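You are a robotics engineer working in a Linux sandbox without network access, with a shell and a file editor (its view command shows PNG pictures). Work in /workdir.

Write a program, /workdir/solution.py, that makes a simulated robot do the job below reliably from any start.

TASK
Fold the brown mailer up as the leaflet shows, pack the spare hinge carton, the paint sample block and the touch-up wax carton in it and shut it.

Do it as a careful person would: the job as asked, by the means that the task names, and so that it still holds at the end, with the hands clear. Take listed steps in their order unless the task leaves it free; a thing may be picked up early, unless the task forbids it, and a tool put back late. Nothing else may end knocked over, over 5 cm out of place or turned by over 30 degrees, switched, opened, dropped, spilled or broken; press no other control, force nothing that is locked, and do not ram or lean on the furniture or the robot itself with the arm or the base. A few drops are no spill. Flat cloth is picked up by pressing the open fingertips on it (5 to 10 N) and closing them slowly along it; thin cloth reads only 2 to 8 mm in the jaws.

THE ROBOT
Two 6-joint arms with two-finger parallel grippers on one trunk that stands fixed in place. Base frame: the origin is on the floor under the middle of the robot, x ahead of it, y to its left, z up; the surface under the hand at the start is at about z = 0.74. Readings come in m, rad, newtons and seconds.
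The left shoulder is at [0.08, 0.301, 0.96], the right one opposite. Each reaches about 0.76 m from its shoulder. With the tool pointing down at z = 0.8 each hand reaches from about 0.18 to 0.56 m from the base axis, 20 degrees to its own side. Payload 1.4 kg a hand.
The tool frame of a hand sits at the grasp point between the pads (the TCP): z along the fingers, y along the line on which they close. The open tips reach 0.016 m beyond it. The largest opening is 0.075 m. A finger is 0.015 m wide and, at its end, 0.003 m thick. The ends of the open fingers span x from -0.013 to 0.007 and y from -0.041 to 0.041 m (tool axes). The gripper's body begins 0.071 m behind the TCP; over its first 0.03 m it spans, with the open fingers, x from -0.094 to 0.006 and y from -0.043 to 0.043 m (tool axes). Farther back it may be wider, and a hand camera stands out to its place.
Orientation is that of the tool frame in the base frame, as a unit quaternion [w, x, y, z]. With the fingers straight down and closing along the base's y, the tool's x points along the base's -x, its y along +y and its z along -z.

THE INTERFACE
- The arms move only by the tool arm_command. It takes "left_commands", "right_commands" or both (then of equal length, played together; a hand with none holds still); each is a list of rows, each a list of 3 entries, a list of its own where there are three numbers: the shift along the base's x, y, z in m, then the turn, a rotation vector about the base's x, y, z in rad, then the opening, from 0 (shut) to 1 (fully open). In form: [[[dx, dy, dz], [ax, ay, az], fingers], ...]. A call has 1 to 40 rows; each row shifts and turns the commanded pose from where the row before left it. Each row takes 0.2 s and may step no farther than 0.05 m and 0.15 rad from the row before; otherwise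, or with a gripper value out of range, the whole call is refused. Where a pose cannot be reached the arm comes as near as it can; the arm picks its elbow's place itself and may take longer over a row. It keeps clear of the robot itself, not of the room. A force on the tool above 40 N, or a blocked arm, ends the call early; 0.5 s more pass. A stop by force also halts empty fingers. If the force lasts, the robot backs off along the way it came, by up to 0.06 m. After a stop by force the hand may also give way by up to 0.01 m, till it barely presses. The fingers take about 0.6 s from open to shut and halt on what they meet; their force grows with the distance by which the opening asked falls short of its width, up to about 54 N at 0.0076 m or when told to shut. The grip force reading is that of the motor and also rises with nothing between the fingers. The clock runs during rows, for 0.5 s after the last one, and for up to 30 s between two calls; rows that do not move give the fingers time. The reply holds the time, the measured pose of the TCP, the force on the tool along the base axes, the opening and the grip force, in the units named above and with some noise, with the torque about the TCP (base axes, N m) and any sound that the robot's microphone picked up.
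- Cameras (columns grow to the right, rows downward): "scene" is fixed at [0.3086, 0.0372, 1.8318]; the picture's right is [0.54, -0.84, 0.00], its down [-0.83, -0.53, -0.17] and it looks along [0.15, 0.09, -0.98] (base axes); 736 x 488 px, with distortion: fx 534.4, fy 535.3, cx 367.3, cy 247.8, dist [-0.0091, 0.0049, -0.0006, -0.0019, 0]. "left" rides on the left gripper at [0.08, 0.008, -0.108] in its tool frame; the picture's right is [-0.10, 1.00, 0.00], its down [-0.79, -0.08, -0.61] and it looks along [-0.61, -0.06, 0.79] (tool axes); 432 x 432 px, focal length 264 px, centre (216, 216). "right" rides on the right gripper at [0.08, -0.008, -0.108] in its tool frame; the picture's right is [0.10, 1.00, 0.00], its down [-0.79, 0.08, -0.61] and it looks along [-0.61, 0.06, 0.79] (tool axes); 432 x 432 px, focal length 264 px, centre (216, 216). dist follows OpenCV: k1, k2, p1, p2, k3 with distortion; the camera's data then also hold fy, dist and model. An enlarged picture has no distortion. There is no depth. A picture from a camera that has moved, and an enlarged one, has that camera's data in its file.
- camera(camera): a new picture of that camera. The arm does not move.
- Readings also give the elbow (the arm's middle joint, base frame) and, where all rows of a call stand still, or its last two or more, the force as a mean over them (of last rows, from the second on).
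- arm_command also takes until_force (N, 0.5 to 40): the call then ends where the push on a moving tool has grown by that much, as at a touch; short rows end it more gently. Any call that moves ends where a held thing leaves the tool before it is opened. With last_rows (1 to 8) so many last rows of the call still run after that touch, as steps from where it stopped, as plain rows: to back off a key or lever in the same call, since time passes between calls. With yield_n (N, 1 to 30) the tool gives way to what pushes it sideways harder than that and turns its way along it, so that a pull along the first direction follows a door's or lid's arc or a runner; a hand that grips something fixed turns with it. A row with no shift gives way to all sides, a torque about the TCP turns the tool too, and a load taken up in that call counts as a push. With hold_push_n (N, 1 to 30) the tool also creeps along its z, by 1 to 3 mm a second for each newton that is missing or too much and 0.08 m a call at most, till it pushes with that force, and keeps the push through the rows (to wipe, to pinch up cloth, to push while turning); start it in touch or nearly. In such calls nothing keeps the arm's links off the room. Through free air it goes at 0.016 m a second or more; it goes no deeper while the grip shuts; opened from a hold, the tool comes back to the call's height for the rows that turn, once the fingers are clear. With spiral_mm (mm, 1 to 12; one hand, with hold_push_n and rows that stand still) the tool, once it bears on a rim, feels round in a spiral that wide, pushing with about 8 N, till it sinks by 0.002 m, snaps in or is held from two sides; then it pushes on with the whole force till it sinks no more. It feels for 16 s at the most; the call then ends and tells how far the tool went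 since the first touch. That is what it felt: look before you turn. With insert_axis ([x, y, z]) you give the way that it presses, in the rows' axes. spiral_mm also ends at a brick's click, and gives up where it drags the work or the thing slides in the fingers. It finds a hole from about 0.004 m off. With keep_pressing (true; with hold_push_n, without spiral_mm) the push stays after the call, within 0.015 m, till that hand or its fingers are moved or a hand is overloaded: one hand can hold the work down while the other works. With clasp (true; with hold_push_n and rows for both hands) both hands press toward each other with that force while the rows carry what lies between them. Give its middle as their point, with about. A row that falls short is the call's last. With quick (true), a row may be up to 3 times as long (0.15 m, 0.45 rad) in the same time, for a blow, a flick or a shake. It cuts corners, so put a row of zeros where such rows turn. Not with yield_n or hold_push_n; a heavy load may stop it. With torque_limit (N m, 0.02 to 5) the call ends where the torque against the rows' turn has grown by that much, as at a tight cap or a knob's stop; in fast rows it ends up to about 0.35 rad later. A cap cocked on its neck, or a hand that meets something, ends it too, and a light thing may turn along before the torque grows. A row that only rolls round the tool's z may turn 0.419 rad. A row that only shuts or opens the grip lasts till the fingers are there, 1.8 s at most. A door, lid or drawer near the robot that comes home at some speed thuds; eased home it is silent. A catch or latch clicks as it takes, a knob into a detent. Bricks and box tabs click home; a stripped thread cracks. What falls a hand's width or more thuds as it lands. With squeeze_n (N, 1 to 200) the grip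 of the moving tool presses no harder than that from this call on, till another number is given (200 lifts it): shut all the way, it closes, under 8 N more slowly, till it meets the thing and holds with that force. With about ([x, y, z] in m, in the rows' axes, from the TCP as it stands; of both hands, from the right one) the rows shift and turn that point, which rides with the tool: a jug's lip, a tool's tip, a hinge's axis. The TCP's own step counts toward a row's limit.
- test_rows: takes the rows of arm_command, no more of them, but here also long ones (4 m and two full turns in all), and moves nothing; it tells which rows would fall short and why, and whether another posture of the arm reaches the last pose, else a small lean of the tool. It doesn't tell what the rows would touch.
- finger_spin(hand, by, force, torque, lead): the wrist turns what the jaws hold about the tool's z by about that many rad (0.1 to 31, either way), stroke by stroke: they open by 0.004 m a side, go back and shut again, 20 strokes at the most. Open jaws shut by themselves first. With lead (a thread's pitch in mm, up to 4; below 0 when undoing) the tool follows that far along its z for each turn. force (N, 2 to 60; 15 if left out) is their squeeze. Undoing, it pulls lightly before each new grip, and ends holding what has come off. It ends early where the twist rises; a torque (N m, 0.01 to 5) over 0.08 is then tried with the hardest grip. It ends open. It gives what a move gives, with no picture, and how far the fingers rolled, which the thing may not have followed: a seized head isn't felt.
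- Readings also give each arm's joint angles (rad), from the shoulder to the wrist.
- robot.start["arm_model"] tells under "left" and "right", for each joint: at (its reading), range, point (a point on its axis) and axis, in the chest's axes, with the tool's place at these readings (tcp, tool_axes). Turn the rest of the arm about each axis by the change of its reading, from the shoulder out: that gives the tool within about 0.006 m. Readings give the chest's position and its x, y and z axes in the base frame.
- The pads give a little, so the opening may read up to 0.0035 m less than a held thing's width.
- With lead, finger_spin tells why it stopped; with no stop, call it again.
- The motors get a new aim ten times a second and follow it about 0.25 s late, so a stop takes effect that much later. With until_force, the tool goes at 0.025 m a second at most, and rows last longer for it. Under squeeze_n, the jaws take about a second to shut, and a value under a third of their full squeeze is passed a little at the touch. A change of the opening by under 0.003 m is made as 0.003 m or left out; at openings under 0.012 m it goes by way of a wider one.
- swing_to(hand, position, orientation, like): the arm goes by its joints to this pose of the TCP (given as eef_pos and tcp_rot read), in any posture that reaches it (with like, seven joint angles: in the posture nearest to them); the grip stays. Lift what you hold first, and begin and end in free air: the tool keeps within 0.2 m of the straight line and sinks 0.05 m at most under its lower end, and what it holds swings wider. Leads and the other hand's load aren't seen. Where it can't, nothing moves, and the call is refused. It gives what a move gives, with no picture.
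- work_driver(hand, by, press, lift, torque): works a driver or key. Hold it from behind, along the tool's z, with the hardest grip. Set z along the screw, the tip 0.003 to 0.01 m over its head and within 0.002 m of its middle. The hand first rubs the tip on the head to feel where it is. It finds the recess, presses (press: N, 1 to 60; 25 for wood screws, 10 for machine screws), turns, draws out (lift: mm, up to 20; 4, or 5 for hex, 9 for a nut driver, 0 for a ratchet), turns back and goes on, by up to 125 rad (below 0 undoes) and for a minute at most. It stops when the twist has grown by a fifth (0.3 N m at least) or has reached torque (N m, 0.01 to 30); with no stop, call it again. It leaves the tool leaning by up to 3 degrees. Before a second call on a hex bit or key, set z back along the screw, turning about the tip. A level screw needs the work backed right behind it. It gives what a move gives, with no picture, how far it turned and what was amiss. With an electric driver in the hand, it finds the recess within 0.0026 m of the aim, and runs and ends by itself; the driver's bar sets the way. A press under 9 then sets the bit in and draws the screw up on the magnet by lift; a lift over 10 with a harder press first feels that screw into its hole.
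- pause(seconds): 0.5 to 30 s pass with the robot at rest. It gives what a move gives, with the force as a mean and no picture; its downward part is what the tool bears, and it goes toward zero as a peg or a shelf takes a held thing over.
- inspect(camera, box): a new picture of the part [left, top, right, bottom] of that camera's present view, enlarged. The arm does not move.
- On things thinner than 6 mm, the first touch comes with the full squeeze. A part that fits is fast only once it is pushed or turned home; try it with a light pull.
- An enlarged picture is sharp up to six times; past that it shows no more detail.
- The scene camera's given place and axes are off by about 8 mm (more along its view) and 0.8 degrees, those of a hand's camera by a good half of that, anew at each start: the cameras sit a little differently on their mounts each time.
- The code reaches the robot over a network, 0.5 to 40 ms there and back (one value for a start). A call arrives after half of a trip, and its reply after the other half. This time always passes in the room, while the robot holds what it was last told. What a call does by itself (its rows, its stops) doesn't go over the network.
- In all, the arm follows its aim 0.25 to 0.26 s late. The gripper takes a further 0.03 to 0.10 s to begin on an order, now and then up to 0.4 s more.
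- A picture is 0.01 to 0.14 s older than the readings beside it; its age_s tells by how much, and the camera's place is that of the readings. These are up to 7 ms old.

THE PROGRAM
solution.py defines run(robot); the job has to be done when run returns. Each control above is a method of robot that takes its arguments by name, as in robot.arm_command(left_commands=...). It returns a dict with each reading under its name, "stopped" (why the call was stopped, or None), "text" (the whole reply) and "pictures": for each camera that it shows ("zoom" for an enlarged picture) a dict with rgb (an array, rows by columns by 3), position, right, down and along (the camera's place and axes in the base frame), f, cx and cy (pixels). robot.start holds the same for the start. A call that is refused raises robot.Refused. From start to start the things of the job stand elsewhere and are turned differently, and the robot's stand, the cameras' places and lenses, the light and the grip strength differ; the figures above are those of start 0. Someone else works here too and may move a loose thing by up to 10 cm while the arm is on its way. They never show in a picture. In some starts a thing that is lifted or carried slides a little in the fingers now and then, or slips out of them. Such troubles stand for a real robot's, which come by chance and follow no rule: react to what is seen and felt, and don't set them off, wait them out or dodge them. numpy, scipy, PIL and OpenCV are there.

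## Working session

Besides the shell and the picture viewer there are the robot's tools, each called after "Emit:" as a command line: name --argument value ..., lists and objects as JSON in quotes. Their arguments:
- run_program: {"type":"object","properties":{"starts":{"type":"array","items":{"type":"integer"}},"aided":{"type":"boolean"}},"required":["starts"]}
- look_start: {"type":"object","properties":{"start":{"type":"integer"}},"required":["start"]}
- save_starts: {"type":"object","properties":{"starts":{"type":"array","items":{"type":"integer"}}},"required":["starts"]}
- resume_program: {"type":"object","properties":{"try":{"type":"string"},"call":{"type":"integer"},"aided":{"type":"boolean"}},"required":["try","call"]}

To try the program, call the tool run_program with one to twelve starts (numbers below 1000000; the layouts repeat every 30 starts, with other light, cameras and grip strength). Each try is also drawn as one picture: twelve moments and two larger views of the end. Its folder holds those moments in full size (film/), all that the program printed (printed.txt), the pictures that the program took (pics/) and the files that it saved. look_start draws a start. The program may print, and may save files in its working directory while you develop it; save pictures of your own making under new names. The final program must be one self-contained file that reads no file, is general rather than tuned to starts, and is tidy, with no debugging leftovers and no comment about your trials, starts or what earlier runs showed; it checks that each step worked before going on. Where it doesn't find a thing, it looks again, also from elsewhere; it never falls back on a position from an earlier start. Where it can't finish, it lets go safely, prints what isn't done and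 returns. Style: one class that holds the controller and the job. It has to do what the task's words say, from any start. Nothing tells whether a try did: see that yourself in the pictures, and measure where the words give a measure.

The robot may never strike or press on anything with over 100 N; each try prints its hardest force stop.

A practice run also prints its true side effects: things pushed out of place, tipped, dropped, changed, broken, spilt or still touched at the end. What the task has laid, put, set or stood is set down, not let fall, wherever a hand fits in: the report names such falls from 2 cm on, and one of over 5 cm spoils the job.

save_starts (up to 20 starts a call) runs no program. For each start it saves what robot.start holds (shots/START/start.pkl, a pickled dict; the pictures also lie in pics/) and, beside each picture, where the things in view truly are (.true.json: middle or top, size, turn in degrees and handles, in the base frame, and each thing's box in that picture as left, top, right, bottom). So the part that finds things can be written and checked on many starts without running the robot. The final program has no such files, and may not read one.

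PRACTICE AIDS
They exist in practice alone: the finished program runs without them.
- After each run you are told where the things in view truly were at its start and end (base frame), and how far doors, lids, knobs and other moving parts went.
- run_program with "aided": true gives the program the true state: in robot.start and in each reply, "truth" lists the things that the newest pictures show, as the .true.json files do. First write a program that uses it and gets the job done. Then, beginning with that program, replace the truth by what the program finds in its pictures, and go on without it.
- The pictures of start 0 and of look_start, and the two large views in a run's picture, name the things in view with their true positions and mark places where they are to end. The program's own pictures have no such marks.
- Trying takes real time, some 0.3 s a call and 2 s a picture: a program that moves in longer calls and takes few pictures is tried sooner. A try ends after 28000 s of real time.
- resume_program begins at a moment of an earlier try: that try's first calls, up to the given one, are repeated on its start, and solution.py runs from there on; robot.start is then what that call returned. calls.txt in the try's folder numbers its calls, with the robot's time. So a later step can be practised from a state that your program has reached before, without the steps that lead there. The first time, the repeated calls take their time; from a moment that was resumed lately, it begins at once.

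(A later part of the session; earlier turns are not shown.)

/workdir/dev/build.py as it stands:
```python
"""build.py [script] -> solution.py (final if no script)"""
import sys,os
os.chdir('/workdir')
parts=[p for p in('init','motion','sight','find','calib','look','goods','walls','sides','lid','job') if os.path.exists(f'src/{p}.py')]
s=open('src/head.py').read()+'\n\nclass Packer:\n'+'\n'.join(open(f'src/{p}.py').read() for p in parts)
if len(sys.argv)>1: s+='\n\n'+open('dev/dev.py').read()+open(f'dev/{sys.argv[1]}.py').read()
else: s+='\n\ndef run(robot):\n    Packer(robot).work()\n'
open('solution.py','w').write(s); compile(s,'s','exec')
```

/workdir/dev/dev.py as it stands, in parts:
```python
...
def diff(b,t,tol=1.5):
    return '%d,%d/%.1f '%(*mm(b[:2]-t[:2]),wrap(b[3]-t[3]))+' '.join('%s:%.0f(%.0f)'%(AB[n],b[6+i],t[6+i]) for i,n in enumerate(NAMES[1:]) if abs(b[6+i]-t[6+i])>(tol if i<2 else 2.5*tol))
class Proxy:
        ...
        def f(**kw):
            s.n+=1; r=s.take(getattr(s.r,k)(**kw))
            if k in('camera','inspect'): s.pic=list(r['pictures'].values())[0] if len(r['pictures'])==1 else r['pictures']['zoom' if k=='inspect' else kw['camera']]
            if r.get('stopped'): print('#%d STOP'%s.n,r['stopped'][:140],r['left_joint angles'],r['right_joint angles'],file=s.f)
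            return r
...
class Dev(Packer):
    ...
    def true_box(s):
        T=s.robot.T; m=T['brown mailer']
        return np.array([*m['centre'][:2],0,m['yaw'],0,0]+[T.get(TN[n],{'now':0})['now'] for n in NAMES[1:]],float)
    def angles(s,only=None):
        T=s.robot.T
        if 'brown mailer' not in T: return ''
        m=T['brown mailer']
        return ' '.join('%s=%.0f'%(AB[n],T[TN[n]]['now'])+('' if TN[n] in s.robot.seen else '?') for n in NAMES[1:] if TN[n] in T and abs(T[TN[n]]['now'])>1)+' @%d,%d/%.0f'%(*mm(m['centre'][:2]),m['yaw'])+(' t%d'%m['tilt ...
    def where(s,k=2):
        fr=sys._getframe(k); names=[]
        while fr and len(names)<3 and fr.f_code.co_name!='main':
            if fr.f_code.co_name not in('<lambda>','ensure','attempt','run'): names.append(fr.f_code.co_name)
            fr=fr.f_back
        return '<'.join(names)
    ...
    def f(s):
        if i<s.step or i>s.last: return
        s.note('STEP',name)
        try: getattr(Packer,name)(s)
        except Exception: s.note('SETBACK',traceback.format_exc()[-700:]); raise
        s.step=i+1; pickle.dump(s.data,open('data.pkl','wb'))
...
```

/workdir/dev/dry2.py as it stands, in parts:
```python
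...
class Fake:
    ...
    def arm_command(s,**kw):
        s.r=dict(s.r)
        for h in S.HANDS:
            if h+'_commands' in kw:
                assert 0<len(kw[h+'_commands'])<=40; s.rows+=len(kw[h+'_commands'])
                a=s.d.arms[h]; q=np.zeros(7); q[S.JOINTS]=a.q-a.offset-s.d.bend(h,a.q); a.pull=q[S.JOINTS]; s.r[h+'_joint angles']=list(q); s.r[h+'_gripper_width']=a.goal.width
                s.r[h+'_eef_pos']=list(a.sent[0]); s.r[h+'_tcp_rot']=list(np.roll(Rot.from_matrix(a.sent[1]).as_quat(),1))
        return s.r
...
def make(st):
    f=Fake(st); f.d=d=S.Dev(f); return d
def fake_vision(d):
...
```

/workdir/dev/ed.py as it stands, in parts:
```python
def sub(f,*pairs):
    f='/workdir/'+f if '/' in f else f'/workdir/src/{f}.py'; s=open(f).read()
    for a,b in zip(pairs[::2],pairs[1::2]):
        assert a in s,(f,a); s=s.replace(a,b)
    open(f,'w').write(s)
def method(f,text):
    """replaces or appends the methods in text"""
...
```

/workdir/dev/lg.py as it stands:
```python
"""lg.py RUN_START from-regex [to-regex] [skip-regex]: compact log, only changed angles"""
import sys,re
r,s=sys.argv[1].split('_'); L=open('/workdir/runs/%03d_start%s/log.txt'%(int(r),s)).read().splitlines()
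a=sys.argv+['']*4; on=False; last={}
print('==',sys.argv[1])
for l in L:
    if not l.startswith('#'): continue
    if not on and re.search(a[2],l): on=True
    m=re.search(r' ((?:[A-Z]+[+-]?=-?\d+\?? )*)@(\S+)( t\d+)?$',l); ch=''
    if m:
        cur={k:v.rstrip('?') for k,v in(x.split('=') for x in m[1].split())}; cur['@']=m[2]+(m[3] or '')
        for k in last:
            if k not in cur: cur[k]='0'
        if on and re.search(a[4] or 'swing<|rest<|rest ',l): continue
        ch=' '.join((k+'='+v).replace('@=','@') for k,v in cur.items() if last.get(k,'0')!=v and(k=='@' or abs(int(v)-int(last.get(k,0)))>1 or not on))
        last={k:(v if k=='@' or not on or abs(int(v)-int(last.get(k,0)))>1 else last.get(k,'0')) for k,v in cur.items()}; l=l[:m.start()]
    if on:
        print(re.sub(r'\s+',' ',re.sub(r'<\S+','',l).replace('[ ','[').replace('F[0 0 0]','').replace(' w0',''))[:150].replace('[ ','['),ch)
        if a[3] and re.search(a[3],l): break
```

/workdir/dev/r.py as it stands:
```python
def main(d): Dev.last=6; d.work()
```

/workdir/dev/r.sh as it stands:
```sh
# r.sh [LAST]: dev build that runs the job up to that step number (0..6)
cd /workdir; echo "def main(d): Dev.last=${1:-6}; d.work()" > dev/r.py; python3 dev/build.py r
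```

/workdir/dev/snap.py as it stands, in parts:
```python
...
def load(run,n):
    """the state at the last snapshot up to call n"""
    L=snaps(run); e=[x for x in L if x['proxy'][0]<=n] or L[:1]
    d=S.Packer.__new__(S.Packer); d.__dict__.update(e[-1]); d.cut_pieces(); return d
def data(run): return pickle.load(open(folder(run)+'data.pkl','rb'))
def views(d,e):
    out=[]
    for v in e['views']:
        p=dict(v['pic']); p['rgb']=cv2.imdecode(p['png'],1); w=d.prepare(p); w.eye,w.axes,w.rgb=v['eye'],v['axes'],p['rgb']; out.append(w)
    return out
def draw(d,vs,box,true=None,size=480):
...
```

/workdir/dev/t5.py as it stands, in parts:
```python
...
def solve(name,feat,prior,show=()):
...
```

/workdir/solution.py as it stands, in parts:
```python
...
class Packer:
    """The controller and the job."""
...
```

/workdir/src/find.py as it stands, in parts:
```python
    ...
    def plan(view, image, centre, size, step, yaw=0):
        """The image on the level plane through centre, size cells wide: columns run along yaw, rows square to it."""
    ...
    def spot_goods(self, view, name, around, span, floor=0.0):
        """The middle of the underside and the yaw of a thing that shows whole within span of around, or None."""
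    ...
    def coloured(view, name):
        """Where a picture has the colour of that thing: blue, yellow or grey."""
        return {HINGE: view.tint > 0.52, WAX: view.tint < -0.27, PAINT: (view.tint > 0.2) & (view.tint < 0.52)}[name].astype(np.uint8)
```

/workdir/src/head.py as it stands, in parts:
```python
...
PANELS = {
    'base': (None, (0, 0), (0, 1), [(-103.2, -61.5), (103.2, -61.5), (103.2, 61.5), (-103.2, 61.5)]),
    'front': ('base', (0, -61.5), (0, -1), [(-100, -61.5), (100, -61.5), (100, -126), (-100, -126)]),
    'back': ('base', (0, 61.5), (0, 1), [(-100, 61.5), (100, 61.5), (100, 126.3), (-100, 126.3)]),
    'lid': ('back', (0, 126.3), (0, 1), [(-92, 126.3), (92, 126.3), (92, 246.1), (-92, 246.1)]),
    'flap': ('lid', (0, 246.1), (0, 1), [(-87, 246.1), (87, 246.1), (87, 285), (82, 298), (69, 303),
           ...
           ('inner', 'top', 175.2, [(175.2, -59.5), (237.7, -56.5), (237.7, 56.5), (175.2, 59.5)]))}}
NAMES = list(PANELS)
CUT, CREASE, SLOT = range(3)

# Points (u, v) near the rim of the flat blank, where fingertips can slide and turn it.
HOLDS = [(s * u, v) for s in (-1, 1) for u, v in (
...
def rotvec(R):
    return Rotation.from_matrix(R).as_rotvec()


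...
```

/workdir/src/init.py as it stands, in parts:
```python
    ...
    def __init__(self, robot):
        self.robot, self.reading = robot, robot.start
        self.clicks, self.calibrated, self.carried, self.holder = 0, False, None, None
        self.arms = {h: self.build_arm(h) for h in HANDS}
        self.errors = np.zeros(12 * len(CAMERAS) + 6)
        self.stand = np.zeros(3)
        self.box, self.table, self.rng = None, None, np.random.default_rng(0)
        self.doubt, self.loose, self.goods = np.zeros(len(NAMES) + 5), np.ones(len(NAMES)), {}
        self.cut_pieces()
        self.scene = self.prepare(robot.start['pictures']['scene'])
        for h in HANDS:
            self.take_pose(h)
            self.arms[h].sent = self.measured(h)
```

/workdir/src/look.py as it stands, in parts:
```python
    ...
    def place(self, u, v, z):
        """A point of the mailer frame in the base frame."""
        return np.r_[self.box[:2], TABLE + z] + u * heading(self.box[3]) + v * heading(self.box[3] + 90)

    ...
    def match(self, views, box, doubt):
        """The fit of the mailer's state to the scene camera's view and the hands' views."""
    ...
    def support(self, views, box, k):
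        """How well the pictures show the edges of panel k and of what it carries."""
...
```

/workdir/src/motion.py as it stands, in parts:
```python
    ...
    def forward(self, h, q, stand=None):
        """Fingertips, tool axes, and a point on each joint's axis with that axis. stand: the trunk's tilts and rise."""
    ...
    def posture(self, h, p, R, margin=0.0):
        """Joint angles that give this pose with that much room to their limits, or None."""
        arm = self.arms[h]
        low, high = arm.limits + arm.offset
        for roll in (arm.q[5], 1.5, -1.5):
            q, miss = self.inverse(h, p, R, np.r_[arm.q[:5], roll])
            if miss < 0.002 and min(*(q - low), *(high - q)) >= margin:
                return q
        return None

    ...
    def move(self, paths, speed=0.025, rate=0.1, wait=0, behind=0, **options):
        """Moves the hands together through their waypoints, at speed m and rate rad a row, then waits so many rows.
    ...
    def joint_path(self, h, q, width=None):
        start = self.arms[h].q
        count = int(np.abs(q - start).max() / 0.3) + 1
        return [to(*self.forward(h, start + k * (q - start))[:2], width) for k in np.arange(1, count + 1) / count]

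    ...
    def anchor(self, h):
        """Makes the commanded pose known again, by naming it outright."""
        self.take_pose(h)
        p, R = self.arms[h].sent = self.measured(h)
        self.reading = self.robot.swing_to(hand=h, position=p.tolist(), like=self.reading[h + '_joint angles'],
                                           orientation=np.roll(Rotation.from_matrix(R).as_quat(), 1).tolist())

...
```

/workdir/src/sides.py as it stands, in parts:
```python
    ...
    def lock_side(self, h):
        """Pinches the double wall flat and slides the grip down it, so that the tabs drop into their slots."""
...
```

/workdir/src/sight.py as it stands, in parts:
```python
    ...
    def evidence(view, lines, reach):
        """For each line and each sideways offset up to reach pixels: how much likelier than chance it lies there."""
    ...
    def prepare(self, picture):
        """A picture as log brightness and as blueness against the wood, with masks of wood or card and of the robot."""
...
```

View /tmp/a.png

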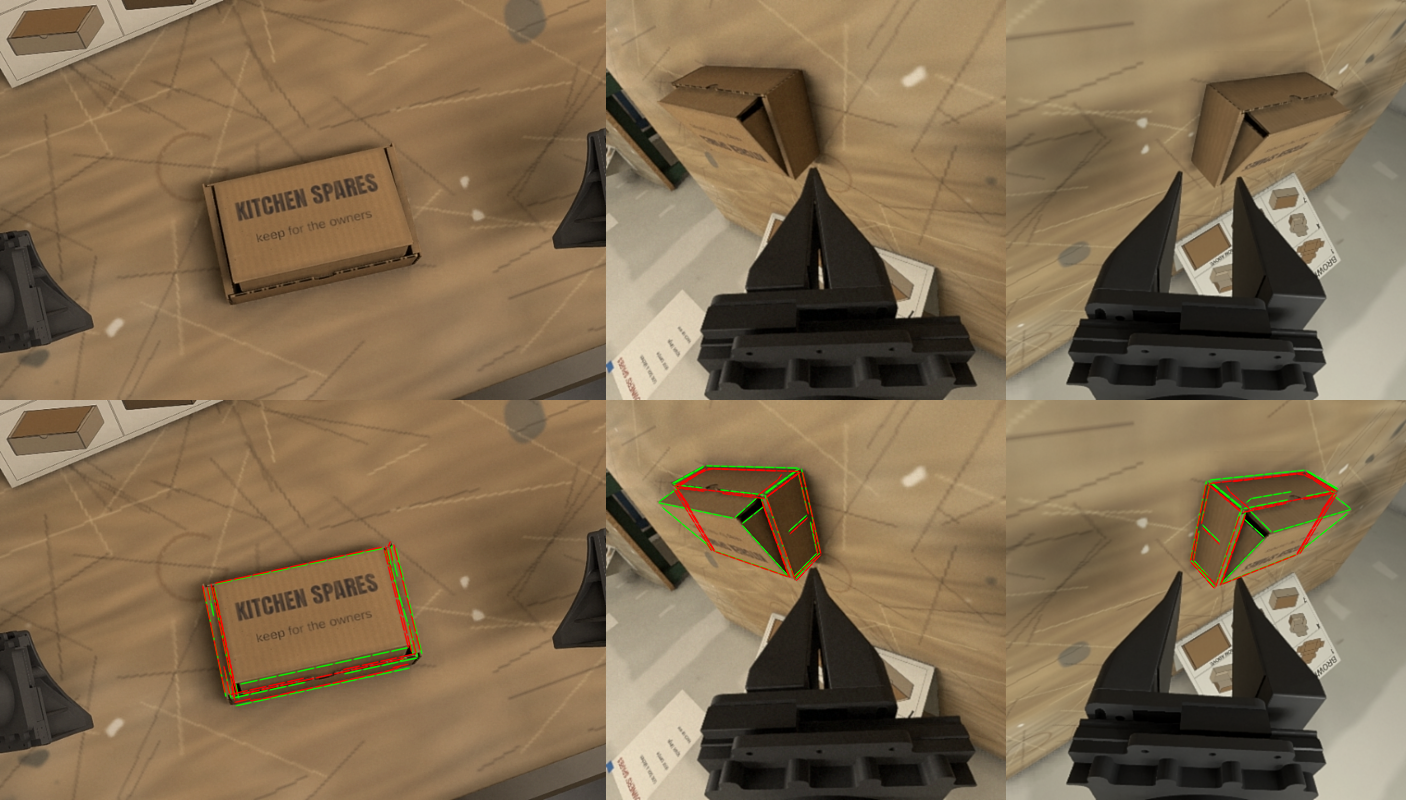

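```bash
cd /workdir; cat > /tmp/e.py <<'EOF'
import sys; sys.path.insert(0,'dev')
from ed import *
method('motion','''
    def inverse(self, h, p, R, q, care=0.2):
        """The joint angles nearest to q that give this pose, and the miss, in which a rad counts as care metres."""
        low, high = self.arms[h].limits + self.arms[h].offset + [[0.02], [-0.02]]
        for _ in range(60):
            tip, Q, points, axes = self.forward(h, q)
            error = np.r_[p - tip, care * cv2.Rodrigues(R @ Q.T)[0].ravel()]
            J = np.r_[np.cross(axes, tip - points).T, care * axes.T]
            for _ in range(2):
                step = np.linalg.solve(J.T @ J + 1e-4 * np.eye(6), J.T @ error)
                J[:, np.where(step < 0, q <= low, q >= high)] = 0
            if np.abs(step).max() < 2e-4:
                break
            q = np.clip(q + step * min(1, 0.4 / np.abs(step).max()), low, high)
        return q, np.linalg.norm(error)

    def nearest(self, h, p, R):
        """Joint angles that put the fingertips at p; at a joint's limit the hand's axes give way a little."""
        q, miss = self.inverse(h, p, R, self.arms[h].q)
        if miss > 0.001:
            q, miss = self.inverse(h, p, R, q, 0.02)
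        if miss > 0.006:
            raise RuntimeError(f'the {h} hand cannot reach {np.round(p, 2)}')
        return q

    def swing(self, h, p, R, width=None):
        """Goes to a pose through free air, turning each joint steadily."""
        q = self.posture(h, p, R)
        self.move({h: self.joint_path(h, self.nearest(h, p, R) if q is None else q, width)}, 0.04, 0.14)
''')
sub('motion','''        arm = self.arms[h]
        q, miss = self.inverse(h, p, R, arm.q)
        if miss > 0.004:
            raise RuntimeError(f'the {h} hand cannot reach {np.round(p, 2)}')
''','''        arm, q = self.arms[h], self.nearest(h, p, R)
''')
EOF
python3 /tmp/e.py; sh dev/r.sh
cat > dev/mc.py <<'EOF'
"""mc.py starts reps: dry run with random pose and joint offsets; reports how far the axes give way"""
import sys; sys.path.insert(0,'/workdir/dev')
from dry2 import *
import collections,copy
dev=collections.defaultdict(list); V=S.Dev.view; N=S.Packer.nearest; SB=S.Packer.slide_blank
def nearest(s,h,p,R):
    fr=sys._getframe(1)
    while fr.f_code.co_name in('aim','move','swing','track','<dictcomp>','<listcomp>','press','shift','sweep','slip_under'): fr=fr.f_back
    key='%s:%d %s'%(fr.f_code.co_name,fr.f_lineno,h[0])
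    try: q=N(s,h,p,R)
    except RuntimeError: s.worst[key]=99; raise
    a=np.degrees(np.linalg.norm(S.rotvec(s.forward(h,q)[1]@R.T))); s.worst[key]=max(s.worst.get(key,0),a); return q
S.Dev.nearest=nearest
a,b=map(int,sys.argv[1].split('-')); n=0
for st in range(a,b):
    rng=np.random.default_rng(st); S.Dev.view=V; d=make(st%30); fake_vision(d); d.worst={}; n+=1
    def cal(s):
        s.box=s.true_box(); s.calibrated=True; s.stand=rng.normal(size=3)*[0.005,0.012,0.003]
        for h in S.HANDS: s.arms[h].offset=rng.normal(size=6)*[.012,.012,.008,.035,.03,.03]; s.anchor(h)
    def look(s,*a):
        if s.step>=1 and not np.array_equal(s.box[:4],getattr(s,'seen',0)) or s.step>=3:
            s.box[[0,1,3]]+=rng.normal(size=3)*([.006,.006,2] if s.step<3 else [.003,.003,1.2]); s.seen=s.box[:4].copy()
    S.Dev.calibrate=cal; S.Dev.look=look; out=[]; S.print=lambda *a,**k:out.append(a[0][:90]) if 'file' not in k else None
    S.Dev.slide_blank=SB; S.main(d)
    if len(out)>1: print(st,out[:-1][:2],out[-1][:30],flush=True)
    for k,v in d.worst.items():
        if v>2: dev[k].append(round(v))
for k,v in sorted(dev.items()): print(k,'%d/%d'%(len(v),n),sorted(v)[::-1][:8])
EOF
sed -i "s/a.q-a.offset-s.d.bend(h,a.q)/a.q-a.offset-s.d.bend(h,a.q)/" dev/dry2.py
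(python3 dev/mc.py 0-20 > /tmp/m1.txt & python3 dev/mc.py 20-40 > /tmp/m2.txt; wait); cat /tmp/m1.txt /tmp/m2.txt | sed 's/\[pull[^]]*\]//g'
```

```text
2 ['Trying to pack the spare hinge carton: there is no way to the mailer for the spare hinge c', 'Trying to pack the spare hinge carton: there is no way to the mailer for the spare hinge c'] The mailer is folded, packed a
3 ['Trying to pack the spare hinge carton: there is no way to the mailer for the spare hinge c', 'Trying to pack the spare hinge carton: there is no way to the mailer for the spare hinge c'] The mailer is folded, packed a
    flatten_wing:1484 l 1/20 [5]
flatten_wing:1485 l 1/20 [5]
flatten_wing:1486 l 1/20 [5]
retreat:1590 r 1/20 [4]
20 ['Trying to pack the spare hinge carton: there is no way to the mailer for the spare hinge c'] The mailer is folded, packed a
  24 ['Trying to pack the touch-up wax carton: there is no way to the mailer for the touch-up wax', 'Trying to pack the touch-up wax carton: there is no way to the mailer for the touch-up wax'] The mailer is folded, packed a
 29 ['Trying to pack the spare hinge carton: there is no way to the mailer for the spare hinge c', 'Trying to pack the spare hinge carton: there is no way to the mailer for the spare hinge c'] The mailer is folded, packed a
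 36 ['Trying to pack the paint sample block: there is no way to the mailer for the paint sample '] The mailer is folded, packed a
flatten_wing:1482 r 1/20 [3]
lower_lid:1535 r 1/20 [2]
retreat:1590 r 1/20 [4]
```

```bash
cd /workdir; cat > /tmp/t.py <<'EOF'
import sys; sys.path.insert(0,'/workdir/dev')
from dry2 import *
R0=S.Packer.route
def route(s,h,name,spot,angles):
    r=R0(s,h,name,spot,angles)
    if r is None: print(h,name,s.goods[name],np.round(angles),s.arms[h].q,s.step)
    return r
S.Packer.route=route
sys.argv=['','2-4']; exec(open('/workdir/dev/mc.py').read())
sys.argv=['','24-25']; S.Dev.view=V; S.Packer.slide_blank=SB; exec(open('/workdir/dev/mc.py').read())
EOF
python3 /tmp/t.py | cut -c1-200 | uniq | head -20
```

```text
left spare hinge carton (array([0.52, 0.45, 0.74]), np.float64(-161.93194281623812)) [ -9. 351.] [-0.315  0.848  1.52   0.466  1.572 -0.   ] 4
2 ['Trying to pack the spare hinge carton: there is no way to the mailer for the spare hinge c', 'Trying to pack the spare hinge carton: there is no way to the mailer for the spare hinge c'] The maile
left spare hinge carton (array([0.52, 0.45, 0.74]), np.float64(-161.94319858002368)) [-12. 348.] [-0.315  0.893  1.517  0.449  1.571  0.   ] 4
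left spare hinge carton (array([0.52, 0.45, 0.74]), np.float64(-161.94319858002368)) [-13. 347.] [-0.315  0.893  1.517  0.449  1.571  0.   ] 4
left spare hinge carton (array([0.52, 0.45, 0.74]), np.float64(-161.94319858002368)) [-14. 346.] [-0.315  0.893  1.517  0.449  1.571  0.   ] 4
left spare hinge carton (array([0.52, 0.45, 0.74]), np.float64(-161.94319858002368)) [-17. 343.] [-0.315  0.893  1.517  0.449  1.571  0.   ] 4
3 ['Trying to pack the spare hinge carton: there is no way to the mailer for the spare hinge c', 'Trying to pack the spare hinge carton: there is no way to the mailer for the spare hinge c'] The maile
retreat:1590 r 1/2 [4]
[pull paint 0.23 0.18 -112] right touch-up wax carton (array([ 0.38, -0.45,  0.74]), np.float64(154.90672264013327)) [  17. -343.] [-0.438  0.439  2.213  0.169  1.575 -0.001] 4
right touch-up wax carton (array([ 0.38, -0.45,  0.74]), np.float64(154.90672264013327)) [  16. -344.] [-0.438  0.439  2.213  0.169  1.575 -0.001] 4
24 ['Trying to pack the touch-up wax carton: there is no way to the mailer for the touch-up wax', 'Trying to pack the touch-up wax carton: there is no way to the mailer for the touch-up wax'] The mail
```

```bash
cd /workdir; for f in runs/11[5-9]*/log.txt runs/12*/log.txt; do n=$(grep -c "lock_side.*F\[  0   0 -22\]" $f); [ $n -gt 0 ] && echo $f $n $(grep -i "click\|thud" $f | awk '{printf "%s %s; ",$1,$2}' | sed 's/<[a-z_<]*//g'); done; grep -i "click" runs/121_start2/log.txt | cut -c1-140; python3 dev/lg.py 121_2 'SQUARED' 'LOOK22'
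```

```text
runs/119_start1/log.txt 1 #387 lock_side1;
runs/120_start1/log.txt 2 #375 lock_side1; #419 lock_side2;
runs/121_start2/log.txt 2 #375 lock_side;
runs/121_start3/log.txt 2 #1096 lock_side;
runs/121_start6/log.txt 2 #411 lock_side; #456 lock_side;
#375    lock_side<roll<act r e[ 2  2 -2] F[  0   0 -14] w9 click, click FW=88 BW=88 FE-=91? BE-=91? FE+=90 BE+=90 O+=90 T+=80 I+=100 @410,18
== 121_2
#362 SQUARED 88.1 88.3 [87.8 88.5] 
#363 roll_side r e[-6 0 0] w30  
#364 roll_side r e[-3 3 -2] F[0 2 -1] w50  O+=89 T+=4 I+=3
#365 roll_side r e[-7 5 -2] F[0 1 -4] w70  T+=63 I+=13
#366 roll_side r e[-2 1 -3] F[0 2 -5] w42  BE+=96 T+=99 I+=27
#367 roll_side r e[-2 1 -6] F[0 2 -6] w36  BE+=94 I+=47
#368 shift l e[2 -4 2]  
#369 stand_by l e[11 2 -2]  @404,17/-87
#370 lock_side r e[-2 10 3] F[0 0 -2] w37  FE+=92 T+=97 I+=64 @407,20/-87 L=0
#371 STOP stopped in row 3 (right hand): the held thing left the tool; the commanded pose is now the measured one [-0.19, 0.073, 0.0, 2.154, 0.862, 0. 
#372 STOP stopped in row 3 (right hand): the held thing left the tool; the commanded pose is now the measured one [-0.197, 0.08, 0.0, 2.154, 0.862, 0. 
#373 lock_side r e[1 0 -1] w8  FE+=90 BE+=90 T+=68 I+=112 @410,18/-86
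#374 lock_side r e[2 2 -1] F[0 0 -8] w9  T+=73 I+=107 @410,18/-87
#375 lock_side r e[2 2 -2] F[0 0 -14] w9 click, click T+=80 I+=100
#376 lock_side r e[-3 1 -10] F[0 0 -22] w9  @407,16/-87
#377 lock_side r e[5 3 2] w30  
#378 stand_by r e[8 -8 -4] w30  
#381 LOOK21 slr s434 2s 0,0/0.5 FE+:95(90) T+:86(81) I+:93(99) | 
#382 SNAP roll the right side in 
#382 TRY seat the right side 
#383 seat_side r e[-4 -3 -6]  @409,16/-85
#384 track r e[0 0 -2]  @411,16/-84
#385 track r e[-1 0 -2]  
#386 seat_side r e[-3 2 1] F[0 0 -20]  T+=94 I+=86
#387 seat_side r e[4 1 5]  @412,15/-84
#388 stand_by r e[10 3 3]  
#391 LOOK22 slr s443 1s 0,1/0.4 FE+:96(90) T+:86(93) I+:93(86) | 
```

```bash
cd /workdir; cat > /tmp/t.py <<'EOF'
import sys; sys.path.insert(0,'/workdir/dev')
from snap import *
for run,i in(('121_6',51),('121_2',37)):
    d=load(run,9999); e=data(run)[i]; vs=views(d,e); k=S.NAMES.index('lid'); f=S.NAMES.index('flap')
    print(run,e['box'][6:10],e['true'][6:10])
    for L in (88,80,72,64):
        b=e['box'].copy(); b[5+k]=L; b[5+f]=90+(88-L)*0.7
        doubt=np.r_[.003,.003,0,1,0,0,np.ones(len(S.NAMES)-1)*1.5*d.loose[1:]]; doubt[5+k]=3; doubt[5+f]=4
        fit=d.match(vs,b,doubt); print(L,round(fit.score),S.diff(fit.box,e['true']))
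    b=e['true'].copy(); fit=d.match(vs,b,doubt)
    print([round(d.support(fit.views,np.r_[fit.box[:5+k],a,fit.box[6+k:]],k)) for a in range(60,96,2)])
EOF
python3 /tmp/t.py
```

```text
121_6 [90.833 92.882 85.118 90.   ] [ 90.1  91.1  70.3 103.4]
88 217 4,0/0.1 BW:93(91) L:87(70) TF:87(103)
80 210 4,0/0.1 BW:94(91) L:85(70) TF:89(103)
72 237 3,0/0.0 TF:111(103)
64 233 3,0/0.1 BW:93(91)
[28, 30, 30, 45, 71, 71, 49, 18, 11, 17, 17, 28, 29, 34, 44, 41, 33, 23]
121_2 [90.314 92.453 85.547 90.   ] [89.2 91.2 91.  88.6]
88 291 1,0/0.2 
80 283 1,1/0.2 
72 257 1,1/0.1 BW:93(91) L:87(91)
64 192 1,1/0.2 L:70(91) TF:107(89)
[8, 5, 5, 3, 9, 15, 20, 19, 24, 19, 21, 28, 48, 66, 89, 103, 92, 40]
```

```bash
cd /workdir; cat > /tmp/t.py <<'EOF'
import sys; sys.path.insert(0,'/workdir/dev')
from snap import *
out=[]
for run,i in(('121_6',41),('121_2',28),('121_3',73)):
    e=data(run)[i]; d=load(run,e['n']+3); vs=views(d,e); d.box=e['got']; v=vs[0]; c=d.place(0,0,0.021)
    im=d.plan(v,v.rgb,c,221,0.001,d.box[3])[40:181]; m=np.dstack([d.plan(v,d.coloured(v,n),c,221,0.001,d.box[3])[40:181] for n in S.GOODS])*255
    t=np.repeat(np.clip(128+200*d.plan(v,v.tint,c,221,0.001,d.box[3])[40:181],0,255)[...,None],3,2)
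    out.append(np.vstack([np.clip(im[...,::-1]*1.5,0,255),m,t])); print([d.spot_goods(v,n,c,0.07,S.CARD) for n in S.GOODS], v.eye)
cv2.imwrite('/tmp/a.png',cv2.resize(np.hstack(out).astype(np.uint8),None,fx=2,fy=2))
EOF
python3 /tmp/t.py
```

```text
[(array([ 0.397, -0.043,  0.743]), 179.0759506225586), (array([0.408, 0.078, 0.743]), 171.8698959350586), None] [0.229 0.092 1.772]
[(array([ 0.42 , -0.053,  0.743]), 3.814074993133545), (array([0.416, 0.057, 0.743]), 177.95458984375), (array([0.419, 0.   , 0.743]), 2.683774948120117)] [0.054 0.174 2.16 ]
[(array([ 0.408, -0.047,  0.743]), 175.76361083984375), (array([0.423, 0.061, 0.743]), 167.47119140625), (array([0.411, 0.008, 0.743]), 173.38654327392578)] [-0.061  0.095  2.094]
```

View /tmp/a.png

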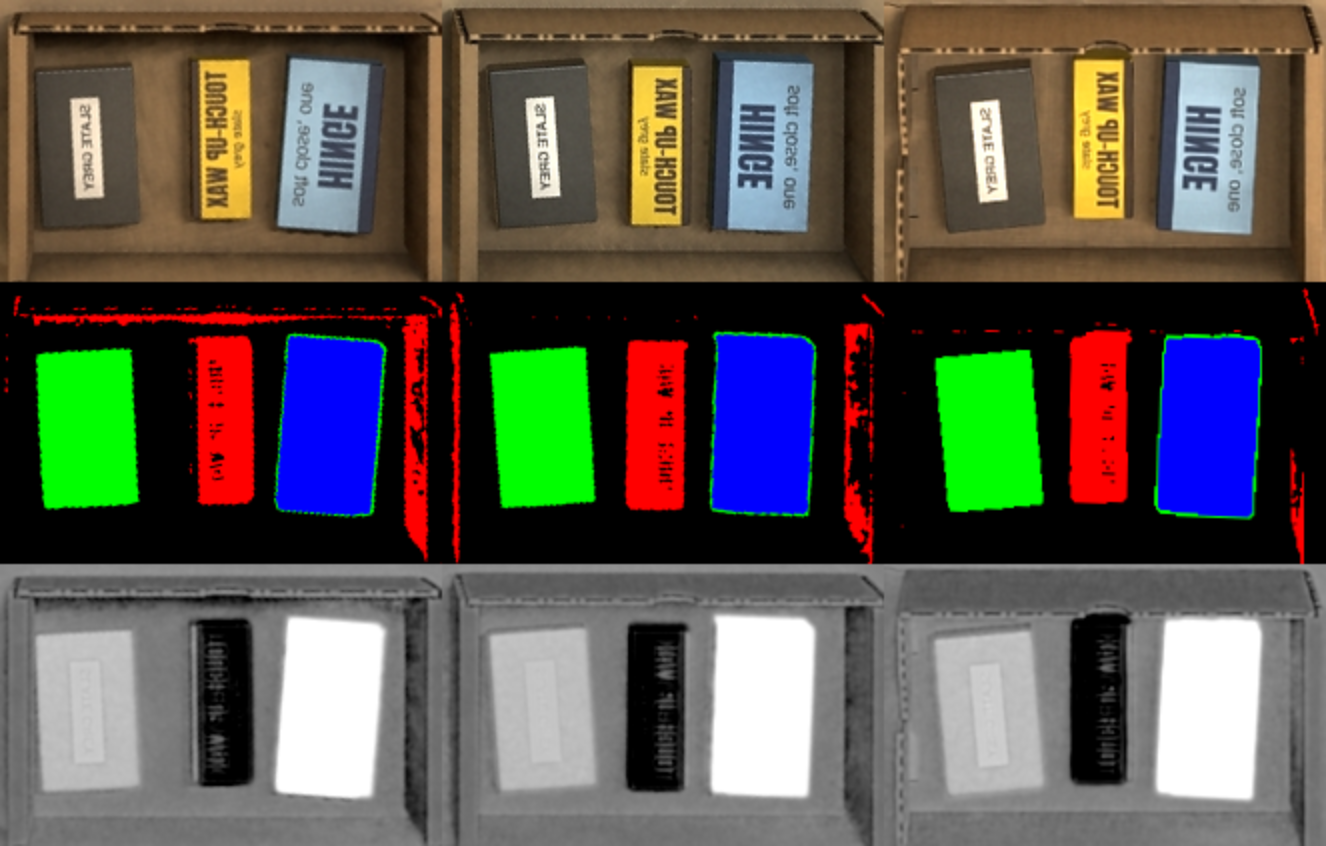

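```bash
cd /workdir; cat > /tmp/t.py <<'EOF'
import sys,json; sys.path.insert(0,'/workdir/dev')
from snap import *
d=load('121_2',100); r=[]
for st in range(30):
    s=pickle.load(open(f'/workdir/shots/{st}/start.pkl','rb')); v=d.prepare(s['pictures']['scene'])
    for t in json.load(open(f'/workdir/shots/{st}/pics/000_scene.true.json'))['things']:
        if t['name']==S.WAX:
            l,u,rr,b=map(int,t['box']); r.append(round(float(np.percentile(v.tint[u:b,l:rr],10)),2))
print(sorted(r))
print([np.round(pickle.load(open(f'/workdir/shots/{st}/start.pkl','rb'))['pictures']['scene']['position'],1).tolist() for st in range(30)])
EOF
python3 /tmp/t.py
```

```text
Traceback (most recent call last):
  File "/tmp/t.py", line 8, in <module>
    l,u,rr,b=map(int,t['box']); r.append(round(float(np.percentile(v.tint[u:b,l:rr],10)),2))
                     ~^^^^^^^
KeyError: 'box'
```

```bash
cd /workdir; python3 -c "
import json; print([t for t in json.load(open('shots/3/pics/000_scene.true.json'))['things'] if 'wax' in t['name']])"; K=$(python3 -c "
import json; print([k for k in json.load(open('shots/3/pics/000_scene.true.json'))['things'][0] if 'box' in k or 'pix' in k][0])"); sed -i "s/t\['box'\]/t['$K']/" /tmp/t.py; python3 /tmp/t.py
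```

```text
[{'name': 'touch-up wax carton', 'centre': [0.352, -0.255, 0.749], 'size': [0.08, 0.03, 0.018], 'yaw': -93.0, 'tilt': 0, 'foot_top_z': [0.74, 0.758], 'box': [483, 318, 522, 334]}]Traceback (most recent call last):
  File "/tmp/t.py", line 8, in <module>
    l,u,rr,b=map(int,t['box']); r.append(round(float(np.percentile(v.tint[u:b,l:rr],10)),2))
                     ~^^^^^^^
KeyError: 'box'
```

```bash
cd /workdir; sed -i "s/if t\['name'\]==S.WAX:/if t['name']==S.WAX and 'box' in t:/" /tmp/t.py; python3 /tmp/t.py
```

```text
[-0.93, -0.83, -0.75, -0.75, -0.73, -0.72, -0.72, -0.7, -0.7, -0.66, -0.65, -0.64, -0.64, -0.63, -0.63, -0.63, -0.62, -0.61, -0.6, -0.6, -0.58, -0.55, -0.55, -0.55, -0.55, -0.54, -0.5, -0.43, -0.33]
[[0.3, 0.0, 1.8], [0.3, 0.1, 1.8], [0.0, 0.2, 2.2], [-0.1, 0.1, 2.1], [0.3, 0.1, 1.8], [0.4, -0.2, 1.8], [0.2, 0.1, 1.8], [0.3, -0.2, 1.8], [0.1, -0.0, 1.8], [0.4, 0.5, 1.8], [0.2, 0.1, 1.8], [0.1, -0.1, 1.8], [0.3, -0.6, 1.7], [0.2, 0.0, 1.8], [0.2, -0.3, 1.8], [0.1, 0.3, 2.1], [0.2, 0.4, 1.8], [0.4, 0.1, 1.9], [0.1, 0.2, 1.8], [0.1, 0.3, 1.8], [0.3, 0.1, 1.9], [0.3, 0.2, 1.8], [-0.0, -0.2, 2.1], [0.3, 0.1, 1.8], [0.0, -0.2, 1.8], [0.2, 0.1, 1.9], [0.3, -0.3, 1.8], [0.2, 0.2, 1.8], [0.4, -0.0, 1.8], [0.3, 0.2, 1.8]]
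```

```bash
cd /workdir; cat > /tmp/e.py <<'EOF'
import sys; sys.path.insert(0,'dev')
from ed import *
sub('head',"NAMES = list(PANELS)\n","""NAMES = list(PANELS)
EARS = [name for name in NAMES if 'ear' in name]
SPANS = {'lid': (-45, 96), 'flap': (0, 150), 'top': (0, 0), 'inner': (-20, 150), **{ear[:-1]: (-45, 110) for ear in EARS}}
""")
method('look','''
    def loosen(self, *names):
        """Names the panels that the next steps can move; the others are taken to stay as they are."""
        self.loose = np.isin(NAMES, names)

    def support(self, views, box, panels):
        """How well the pictures show the edges of these panels."""
        total = 0
        for view in views:
            lines = self.lines(view, box, panels[self.owner])
            if len(lines.piece):
                total += np.log(gaussian_filter1d(self.evidence(view, lines, 10), 1.5, axis=1)[:, 10].clip(0.6)).sum()
        return total

    def follow(self, views, expected):
        """The fit nearest to the expected state; panels in much doubt are tried at all angles."""
        least = np.r_[0.002, 0.002, 0, 0.7, 0, 0, np.where(np.abs(expected[6:]) > 3, 1.5, 0.5) * self.loose[1:]]
        doubt = np.maximum(self.doubt, least)
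        near = np.r_[least[:6], np.minimum(doubt[6:], 3)]
        fit = self.match(views, expected, doubt)
        fit = self.match(views, fit.box, near) if fit.score else fit

        def surprise(angle, k):
            return np.minimum(((angle - expected[5 + k]) / doubt[5 + k]) ** 2 / 2, 8)

        for k in np.flatnonzero(self.doubt[6:] >= 5) + 1 if fit.score else []:
            low, high = SPANS.get(NAMES[k].rstrip('+-'), (0, 110))
            boxes = [np.r_[fit.box[:5 + k], angle, fit.box[6 + k:]] for angle in range(low, high, 2)]
            for panels in np.unique([self.carries[:, k] > 0, np.arange(len(NAMES)) == k], axis=0) if boxes else []:
                gains = [self.support(fit.views, box, panels) - surprise(box[5 + k], k) for box in boxes]
                box = boxes[np.argmax(gains)]
                if abs(box[5 + k] - fit.box[5 + k]) > 3:
                    fit = max(fit, self.match(views, box, near), key=lambda f: f.score - surprise(f.box[5 + k], k))
        return fit
''')
sub('init',"np.zeros(len(NAMES) + 5), np.ones(len(NAMES)), {}","np.zeros(len(NAMES) + 5), np.zeros(len(NAMES)), {}")
EOF
python3 /tmp/e.py; sh dev/r.sh
cat > dev/lk.py <<'EOF'
"""lk.py RUN_START [from [to]]: offline look vs truth"""
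import sys,time; sys.path.insert(0,'/workdir/dev')
from snap import *
a=sys.argv+['0','999'][len(sys.argv)-2:]; D=data(a[1]); d=load(a[1],9999)
for i,e in enumerate(D):
    if not int(a[2])<=i<=int(a[3]): continue
    d.box,d.doubt,d.loose=e['box'].copy(),e['doubt'].copy(),e['loose']
    if d.doubt[3]>5: d.box[:4]=e['got'][:4]; d.doubt[3]=3
    vs=views(d,e); t=time.time(); f=d.follow(vs,d.box); new,old=S.diff(f.box,e['true']),S.diff(e['got'],e['true'])
    if os.environ.get('A') or ':' in new+old: print(i,e['where'][:8],'s%.0f %.0fs'%(f.score,time.time()-t),new,'|| was',old)
    if os.environ.get('P'): cv2.imwrite('/tmp/a.png',draw(d,vs,f.box,e['true'] if os.environ['P']=='2' else None))
EOF
(python3 dev/lk.py 121_6 > /tmp/m1.txt & (python3 dev/lk.py 121_3 6 7; python3 dev/lk.py 121_3 66 67; python3 dev/lk.py 121_2) > /tmp/m2.txt; wait); cat /tmp/m1.txt /tmp/m2.txt
```

```text
10 fold<act s240 1s 2,1/-0.1 L:8(36) || was 2,1/-0.1 L:8(36)
20 roll<act s172 3s 1,0/0.6 I-:5(0) || was 1,0/0.6 O-:-3(1) T-:8(0) I+:24(1)
21 roll<act s185 2s 2,0/0.3 T-:7(0) O+:32(39) I+:19(1) || was 2,0/0.3 T-:7(0) O+:31(39) I+:20(1)
22 peek<squ s145 1s 2,1/0.2 T-:8(0) O+:32(39) I+:16(1) || was 2,1/0.2 T-:8(0) O+:32(39) I+:16(1)
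23 peek<squ s151 1s 2,1/0.1 T-:7(0) I+:9(1) || was 3,1/0.1 T-:7(0) I+:9(1)
24 fold_sid s433 2s 2,0/-0.1 FE+:94(90) BE+:94(90) T+:90(81) I+:90(99) || was 2,0/-0.1 T-:4(0) FE+:94(90) T+:91(81)
25 fold_sid s444 1s 1,0/0.5 FE+:94(90) BE+:94(90) I+:96(86) || was 1,0/0.5 FE+:94(90) BE+:94(90) I+:96(86)
27 fold_sid s411 3s 0,0/0.8 T-:86(80) || was 0,0/0.7 T-:87(80) I-:95(99)
28 fold_sid s416 1s 1,0/0.6 T-:88(93) I-:94(86) || was 1,0/0.6 T-:88(93) I-:94(86)
30 pack_goo s358 1s 1,0/0.5  || was 1,0/0.5 FW:91(89)
31 pack_goo s106 1s 2,1/0.6 FW:91(89) || was 2,1/0.6 
48 fold_lid s173 1s 2,1/0.0 FW:92(90) || was 2,1/0.1 FW:92(90)
49 work s170 0s 2,1/0.3 FW:92(90) || was 2,1/0.3 FW:92(90)
50 shut<act s128 1s 2,0/0.5 TF:125(136) || was 3,0/0.5 BW:93(91) TF:155(136)
51 shut_lid s220 1s 4,0/0.1 BW:93(91) L:87(70) TF:87(103) || was 4,0/0.1 BW:94(91) L:87(70) TF:87(103)
6 fold<act s192 4s 0,1/-0.2 L:9(37) I-:6(-0) O+:-5(0) T+:4(-0) I+:7(-0) || was 0,1/-0.2 L:9(37) W-:-4(0) O-:174(0) O+:-4(0) I+:6(-0)
7 fold<act s199 5s 0,1/-0.3 L:9(37) O-:177(0) O+:-4(0) I+:10(-0) || was 0,1/-0.3 L:9(37) O-:174(0) O+:-6(0) T+:26(-0) I+:-13(-0)
66 fold_sid s476 2s -1,1/0.5 O-:92(0) T-:91(0) I-:94(0) || was -1,1/0.6 O-:92(0) T-:90(0) I-:95(0)
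67 fold_sid s476 1s -1,1/0.5 O-:92(-0) T-:91(0) I-:94(0) || was -1,1/0.5 O-:93(-0) T-:91(0) I-:94(0)
7 fold<act s233 2s 1,1/0.7 L:10(38) || was 1,1/0.7 L:10(38)
21 fold_sid s433 2s 0,0/0.5 T+:85(81) I+:94(99) || was 0,0/0.5 FE+:95(90) T+:86(81) I+:93(99)
22 fold_sid s443 1s 0,1/0.4 FE+:95(90) T+:86(93) I+:92(86) || was 0,1/0.4 FE+:96(90) T+:86(93) I+:93(86)
23 roll<act s225 2s 0,1/0.3 I+:90(86) || was 0,1/0.3 I+:90(86)
24 fold_sid s430 2s 0,0/-0.0 T-:84(80) I+:90(86) || was 0,0/-0.0 T-:85(80) I+:90(86)
25 fold_sid s439 1s 1,0/0.5 T-:85(93) I-:98(86) I+:90(86) || was 1,0/0.5 T-:85(93) I-:99(86) I+:90(86)
26 pack_goo s389 0s 1,1/0.4 I+:90(86) || was 1,1/0.4 I+:90(86)
27 pack_goo s381 0s 1,1/0.4 I+:90(86) || was 1,1/0.4 I+:90(86)
28 pack_goo s372 1s 0,1/0.5 I+:90(86) || was 0,1/0.4 I+:90(86)
29 wing<act s226 0s 1,0/-0.3 I+:90(86) || was 1,0/-0.3 I+:90(86)
30 wing<act s173 1s 0,1/-0.2 I+:90(86) || was 0,1/-0.2 I+:90(86)
36 shut<act s134 2s 2,1/0.2 TF:123(135) || was 1,0/0.1 TF:121(135)
```

```bash
cd /workdir; cat > /tmp/e.py <<'EOF'
import sys; sys.path.insert(0,'dev')
from ed import *
sub('head',"""**{ear[:-1]: (-45, 110) for ear in EARS}}
""","""**{ear[:-1]: (-45, 110) for ear in EARS}}
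# Where chains of panels may stand when a fold has failed.
RIVALS = {('lid', 'flap'): [(89, 90), (78, 98), (68, 104), (55, 95), (42, 85)],
          **{tuple(name + side for name in ('outer', 'top', 'inner')): [(0, 0, 0), (42, 0, 0), (52, 50, 10), (55, 50, 55), (72, 60, 65)]
             for side in '-+'}}
""")
method('look','''
    def follow(self, views, expected):
        """The fit nearest to the expected state; panels in much doubt are tried at all angles."""
        least = np.r_[0.002, 0.002, 0, 0.7, 0, 0, np.where(np.abs(expected[6:]) > 3, 1.5, 0.5) * self.loose[1:]]
        doubt = np.maximum(self.doubt, least)
        near = np.r_[least[:6], np.minimum(doubt[6:], 3)]
        fit = self.match(views, expected, doubt)
        if fit.score == 0:
            return fit
        best = fit.score + 6
        for chain, states in RIVALS.items():
            folds = [5 + NAMES.index(name) for name in chain]
            for state in states if self.doubt[folds].min() >= 4 else []:
                box = expected.copy()
                box[folds] = state
                rival = self.match(views, box, doubt)
                if rival.score > best:
                    fit, expected, best = rival, box, rival.score
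        box = fit.box.copy()
        for k in np.flatnonzero(self.doubt[6:] >= 5) + 1:
            angles = np.r_[box[5 + k], np.arange(*SPANS.get(NAMES[k].rstrip('+-'), (0, 110)), 2)]
            gains = [self.support(fit.views, np.r_[box[:5 + k], a, box[6 + k:]], k) for a in angles]
            box[5 + k] = angles[np.argmax(gains - np.minimum(((angles - expected[5 + k]) / doubt[5 + k]) ** 2 / 2, 8))]
        return self.match(views, box, near)

    def support(self, views, box, k):
        """How well the pictures show the edges of panel k and of what it carries."""
        total = 0
        for view in views:
            lines = self.lines(view, box, self.carries[self.owner, k] > 0)
            if len(lines.piece):
                total += np.log(gaussian_filter1d(self.evidence(view, lines, 10), 1.5, axis=1)[:, 10].clip(0.6)).sum()
        return total
''')
EOF
python3 /tmp/e.py; sh dev/r.sh
(python3 dev/lk.py 121_6 > /tmp/m1.txt & (python3 dev/lk.py 121_3 6 6; python3 dev/lk.py 121_3 66 66; python3 dev/lk.py 121_2) > /tmp/m2.txt; wait); cat /tmp/m1.txt /tmp/m2.txt | sed 's/||.*//'
```

```text
10 fold<act s240 1s 2,1/-0.1 L:8(36) 
20 roll<act s170 7s 1,0/0.7  
21 roll<act s182 2s 2,0/0.3 T-:8(0) O+:31(39) I+:20(1) 
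22 peek<squ s145 1s 2,1/0.2 T-:8(0) O+:32(39) I+:16(1) 
23 peek<squ s151 1s 2,1/0.1 T-:7(0) I+:9(1) 
24 fold_sid s426 6s 2,0/-0.1 T-:4(0) FE+:94(90) BE+:94(90) T+:91(81) I+:93(99) 
25 fold_sid s444 1s 1,0/0.5 FE+:94(90) BE+:94(90) I+:96(86) 
27 fold_sid s411 4s 0,0/0.8 T-:86(80) 
28 fold_sid s416 1s 1,0/0.6 T-:88(93) I-:94(86) 
30 pack_goo s358 1s 1,0/0.5  
48 fold_lid s173 1s 2,1/0.0 FW:92(90) 
49 work s170 0s 2,1/0.3 FW:92(90) 
50 shut<act s125 1s 3,0/0.5  
51 shut_lid s243 2s 3,0/0.1 TF:109(103) 
6 fold<act s192 6s 0,1/-0.2 L:9(37) O+:-5(0) I+:8(-0) 
66 fold_sid s481 4s 0,1/0.6  
7 fold<act s233 1s 1,1/0.7 L:10(38) 
21 fold_sid s433 5s 0,0/0.5 T+:85(81) I+:94(99) 
22 fold_sid s443 1s 0,1/0.4 FE+:95(90) T+:86(93) I+:92(86) 
23 roll<act s225 1s 0,1/0.3 I+:90(86) 
24 fold_sid s432 5s 0,0/-0.0 T-:84(80) I+:90(86) 
25 fold_sid s439 1s 1,0/0.5 T-:85(93) I-:98(86) I+:90(86) 
26 pack_goo s389 1s 1,1/0.4 I+:90(86) 
27 pack_goo s381 1s 1,1/0.4 I+:90(86) 
28 pack_goo s372 1s 0,1/0.5 I+:90(86) 
29 wing<act s226 0s 1,0/-0.3 I+:90(86) 
30 wing<act s173 1s 0,1/-0.2 I+:90(86) 
36 shut<act s135 2s 2,1/0.2 TF:121(135) 
```

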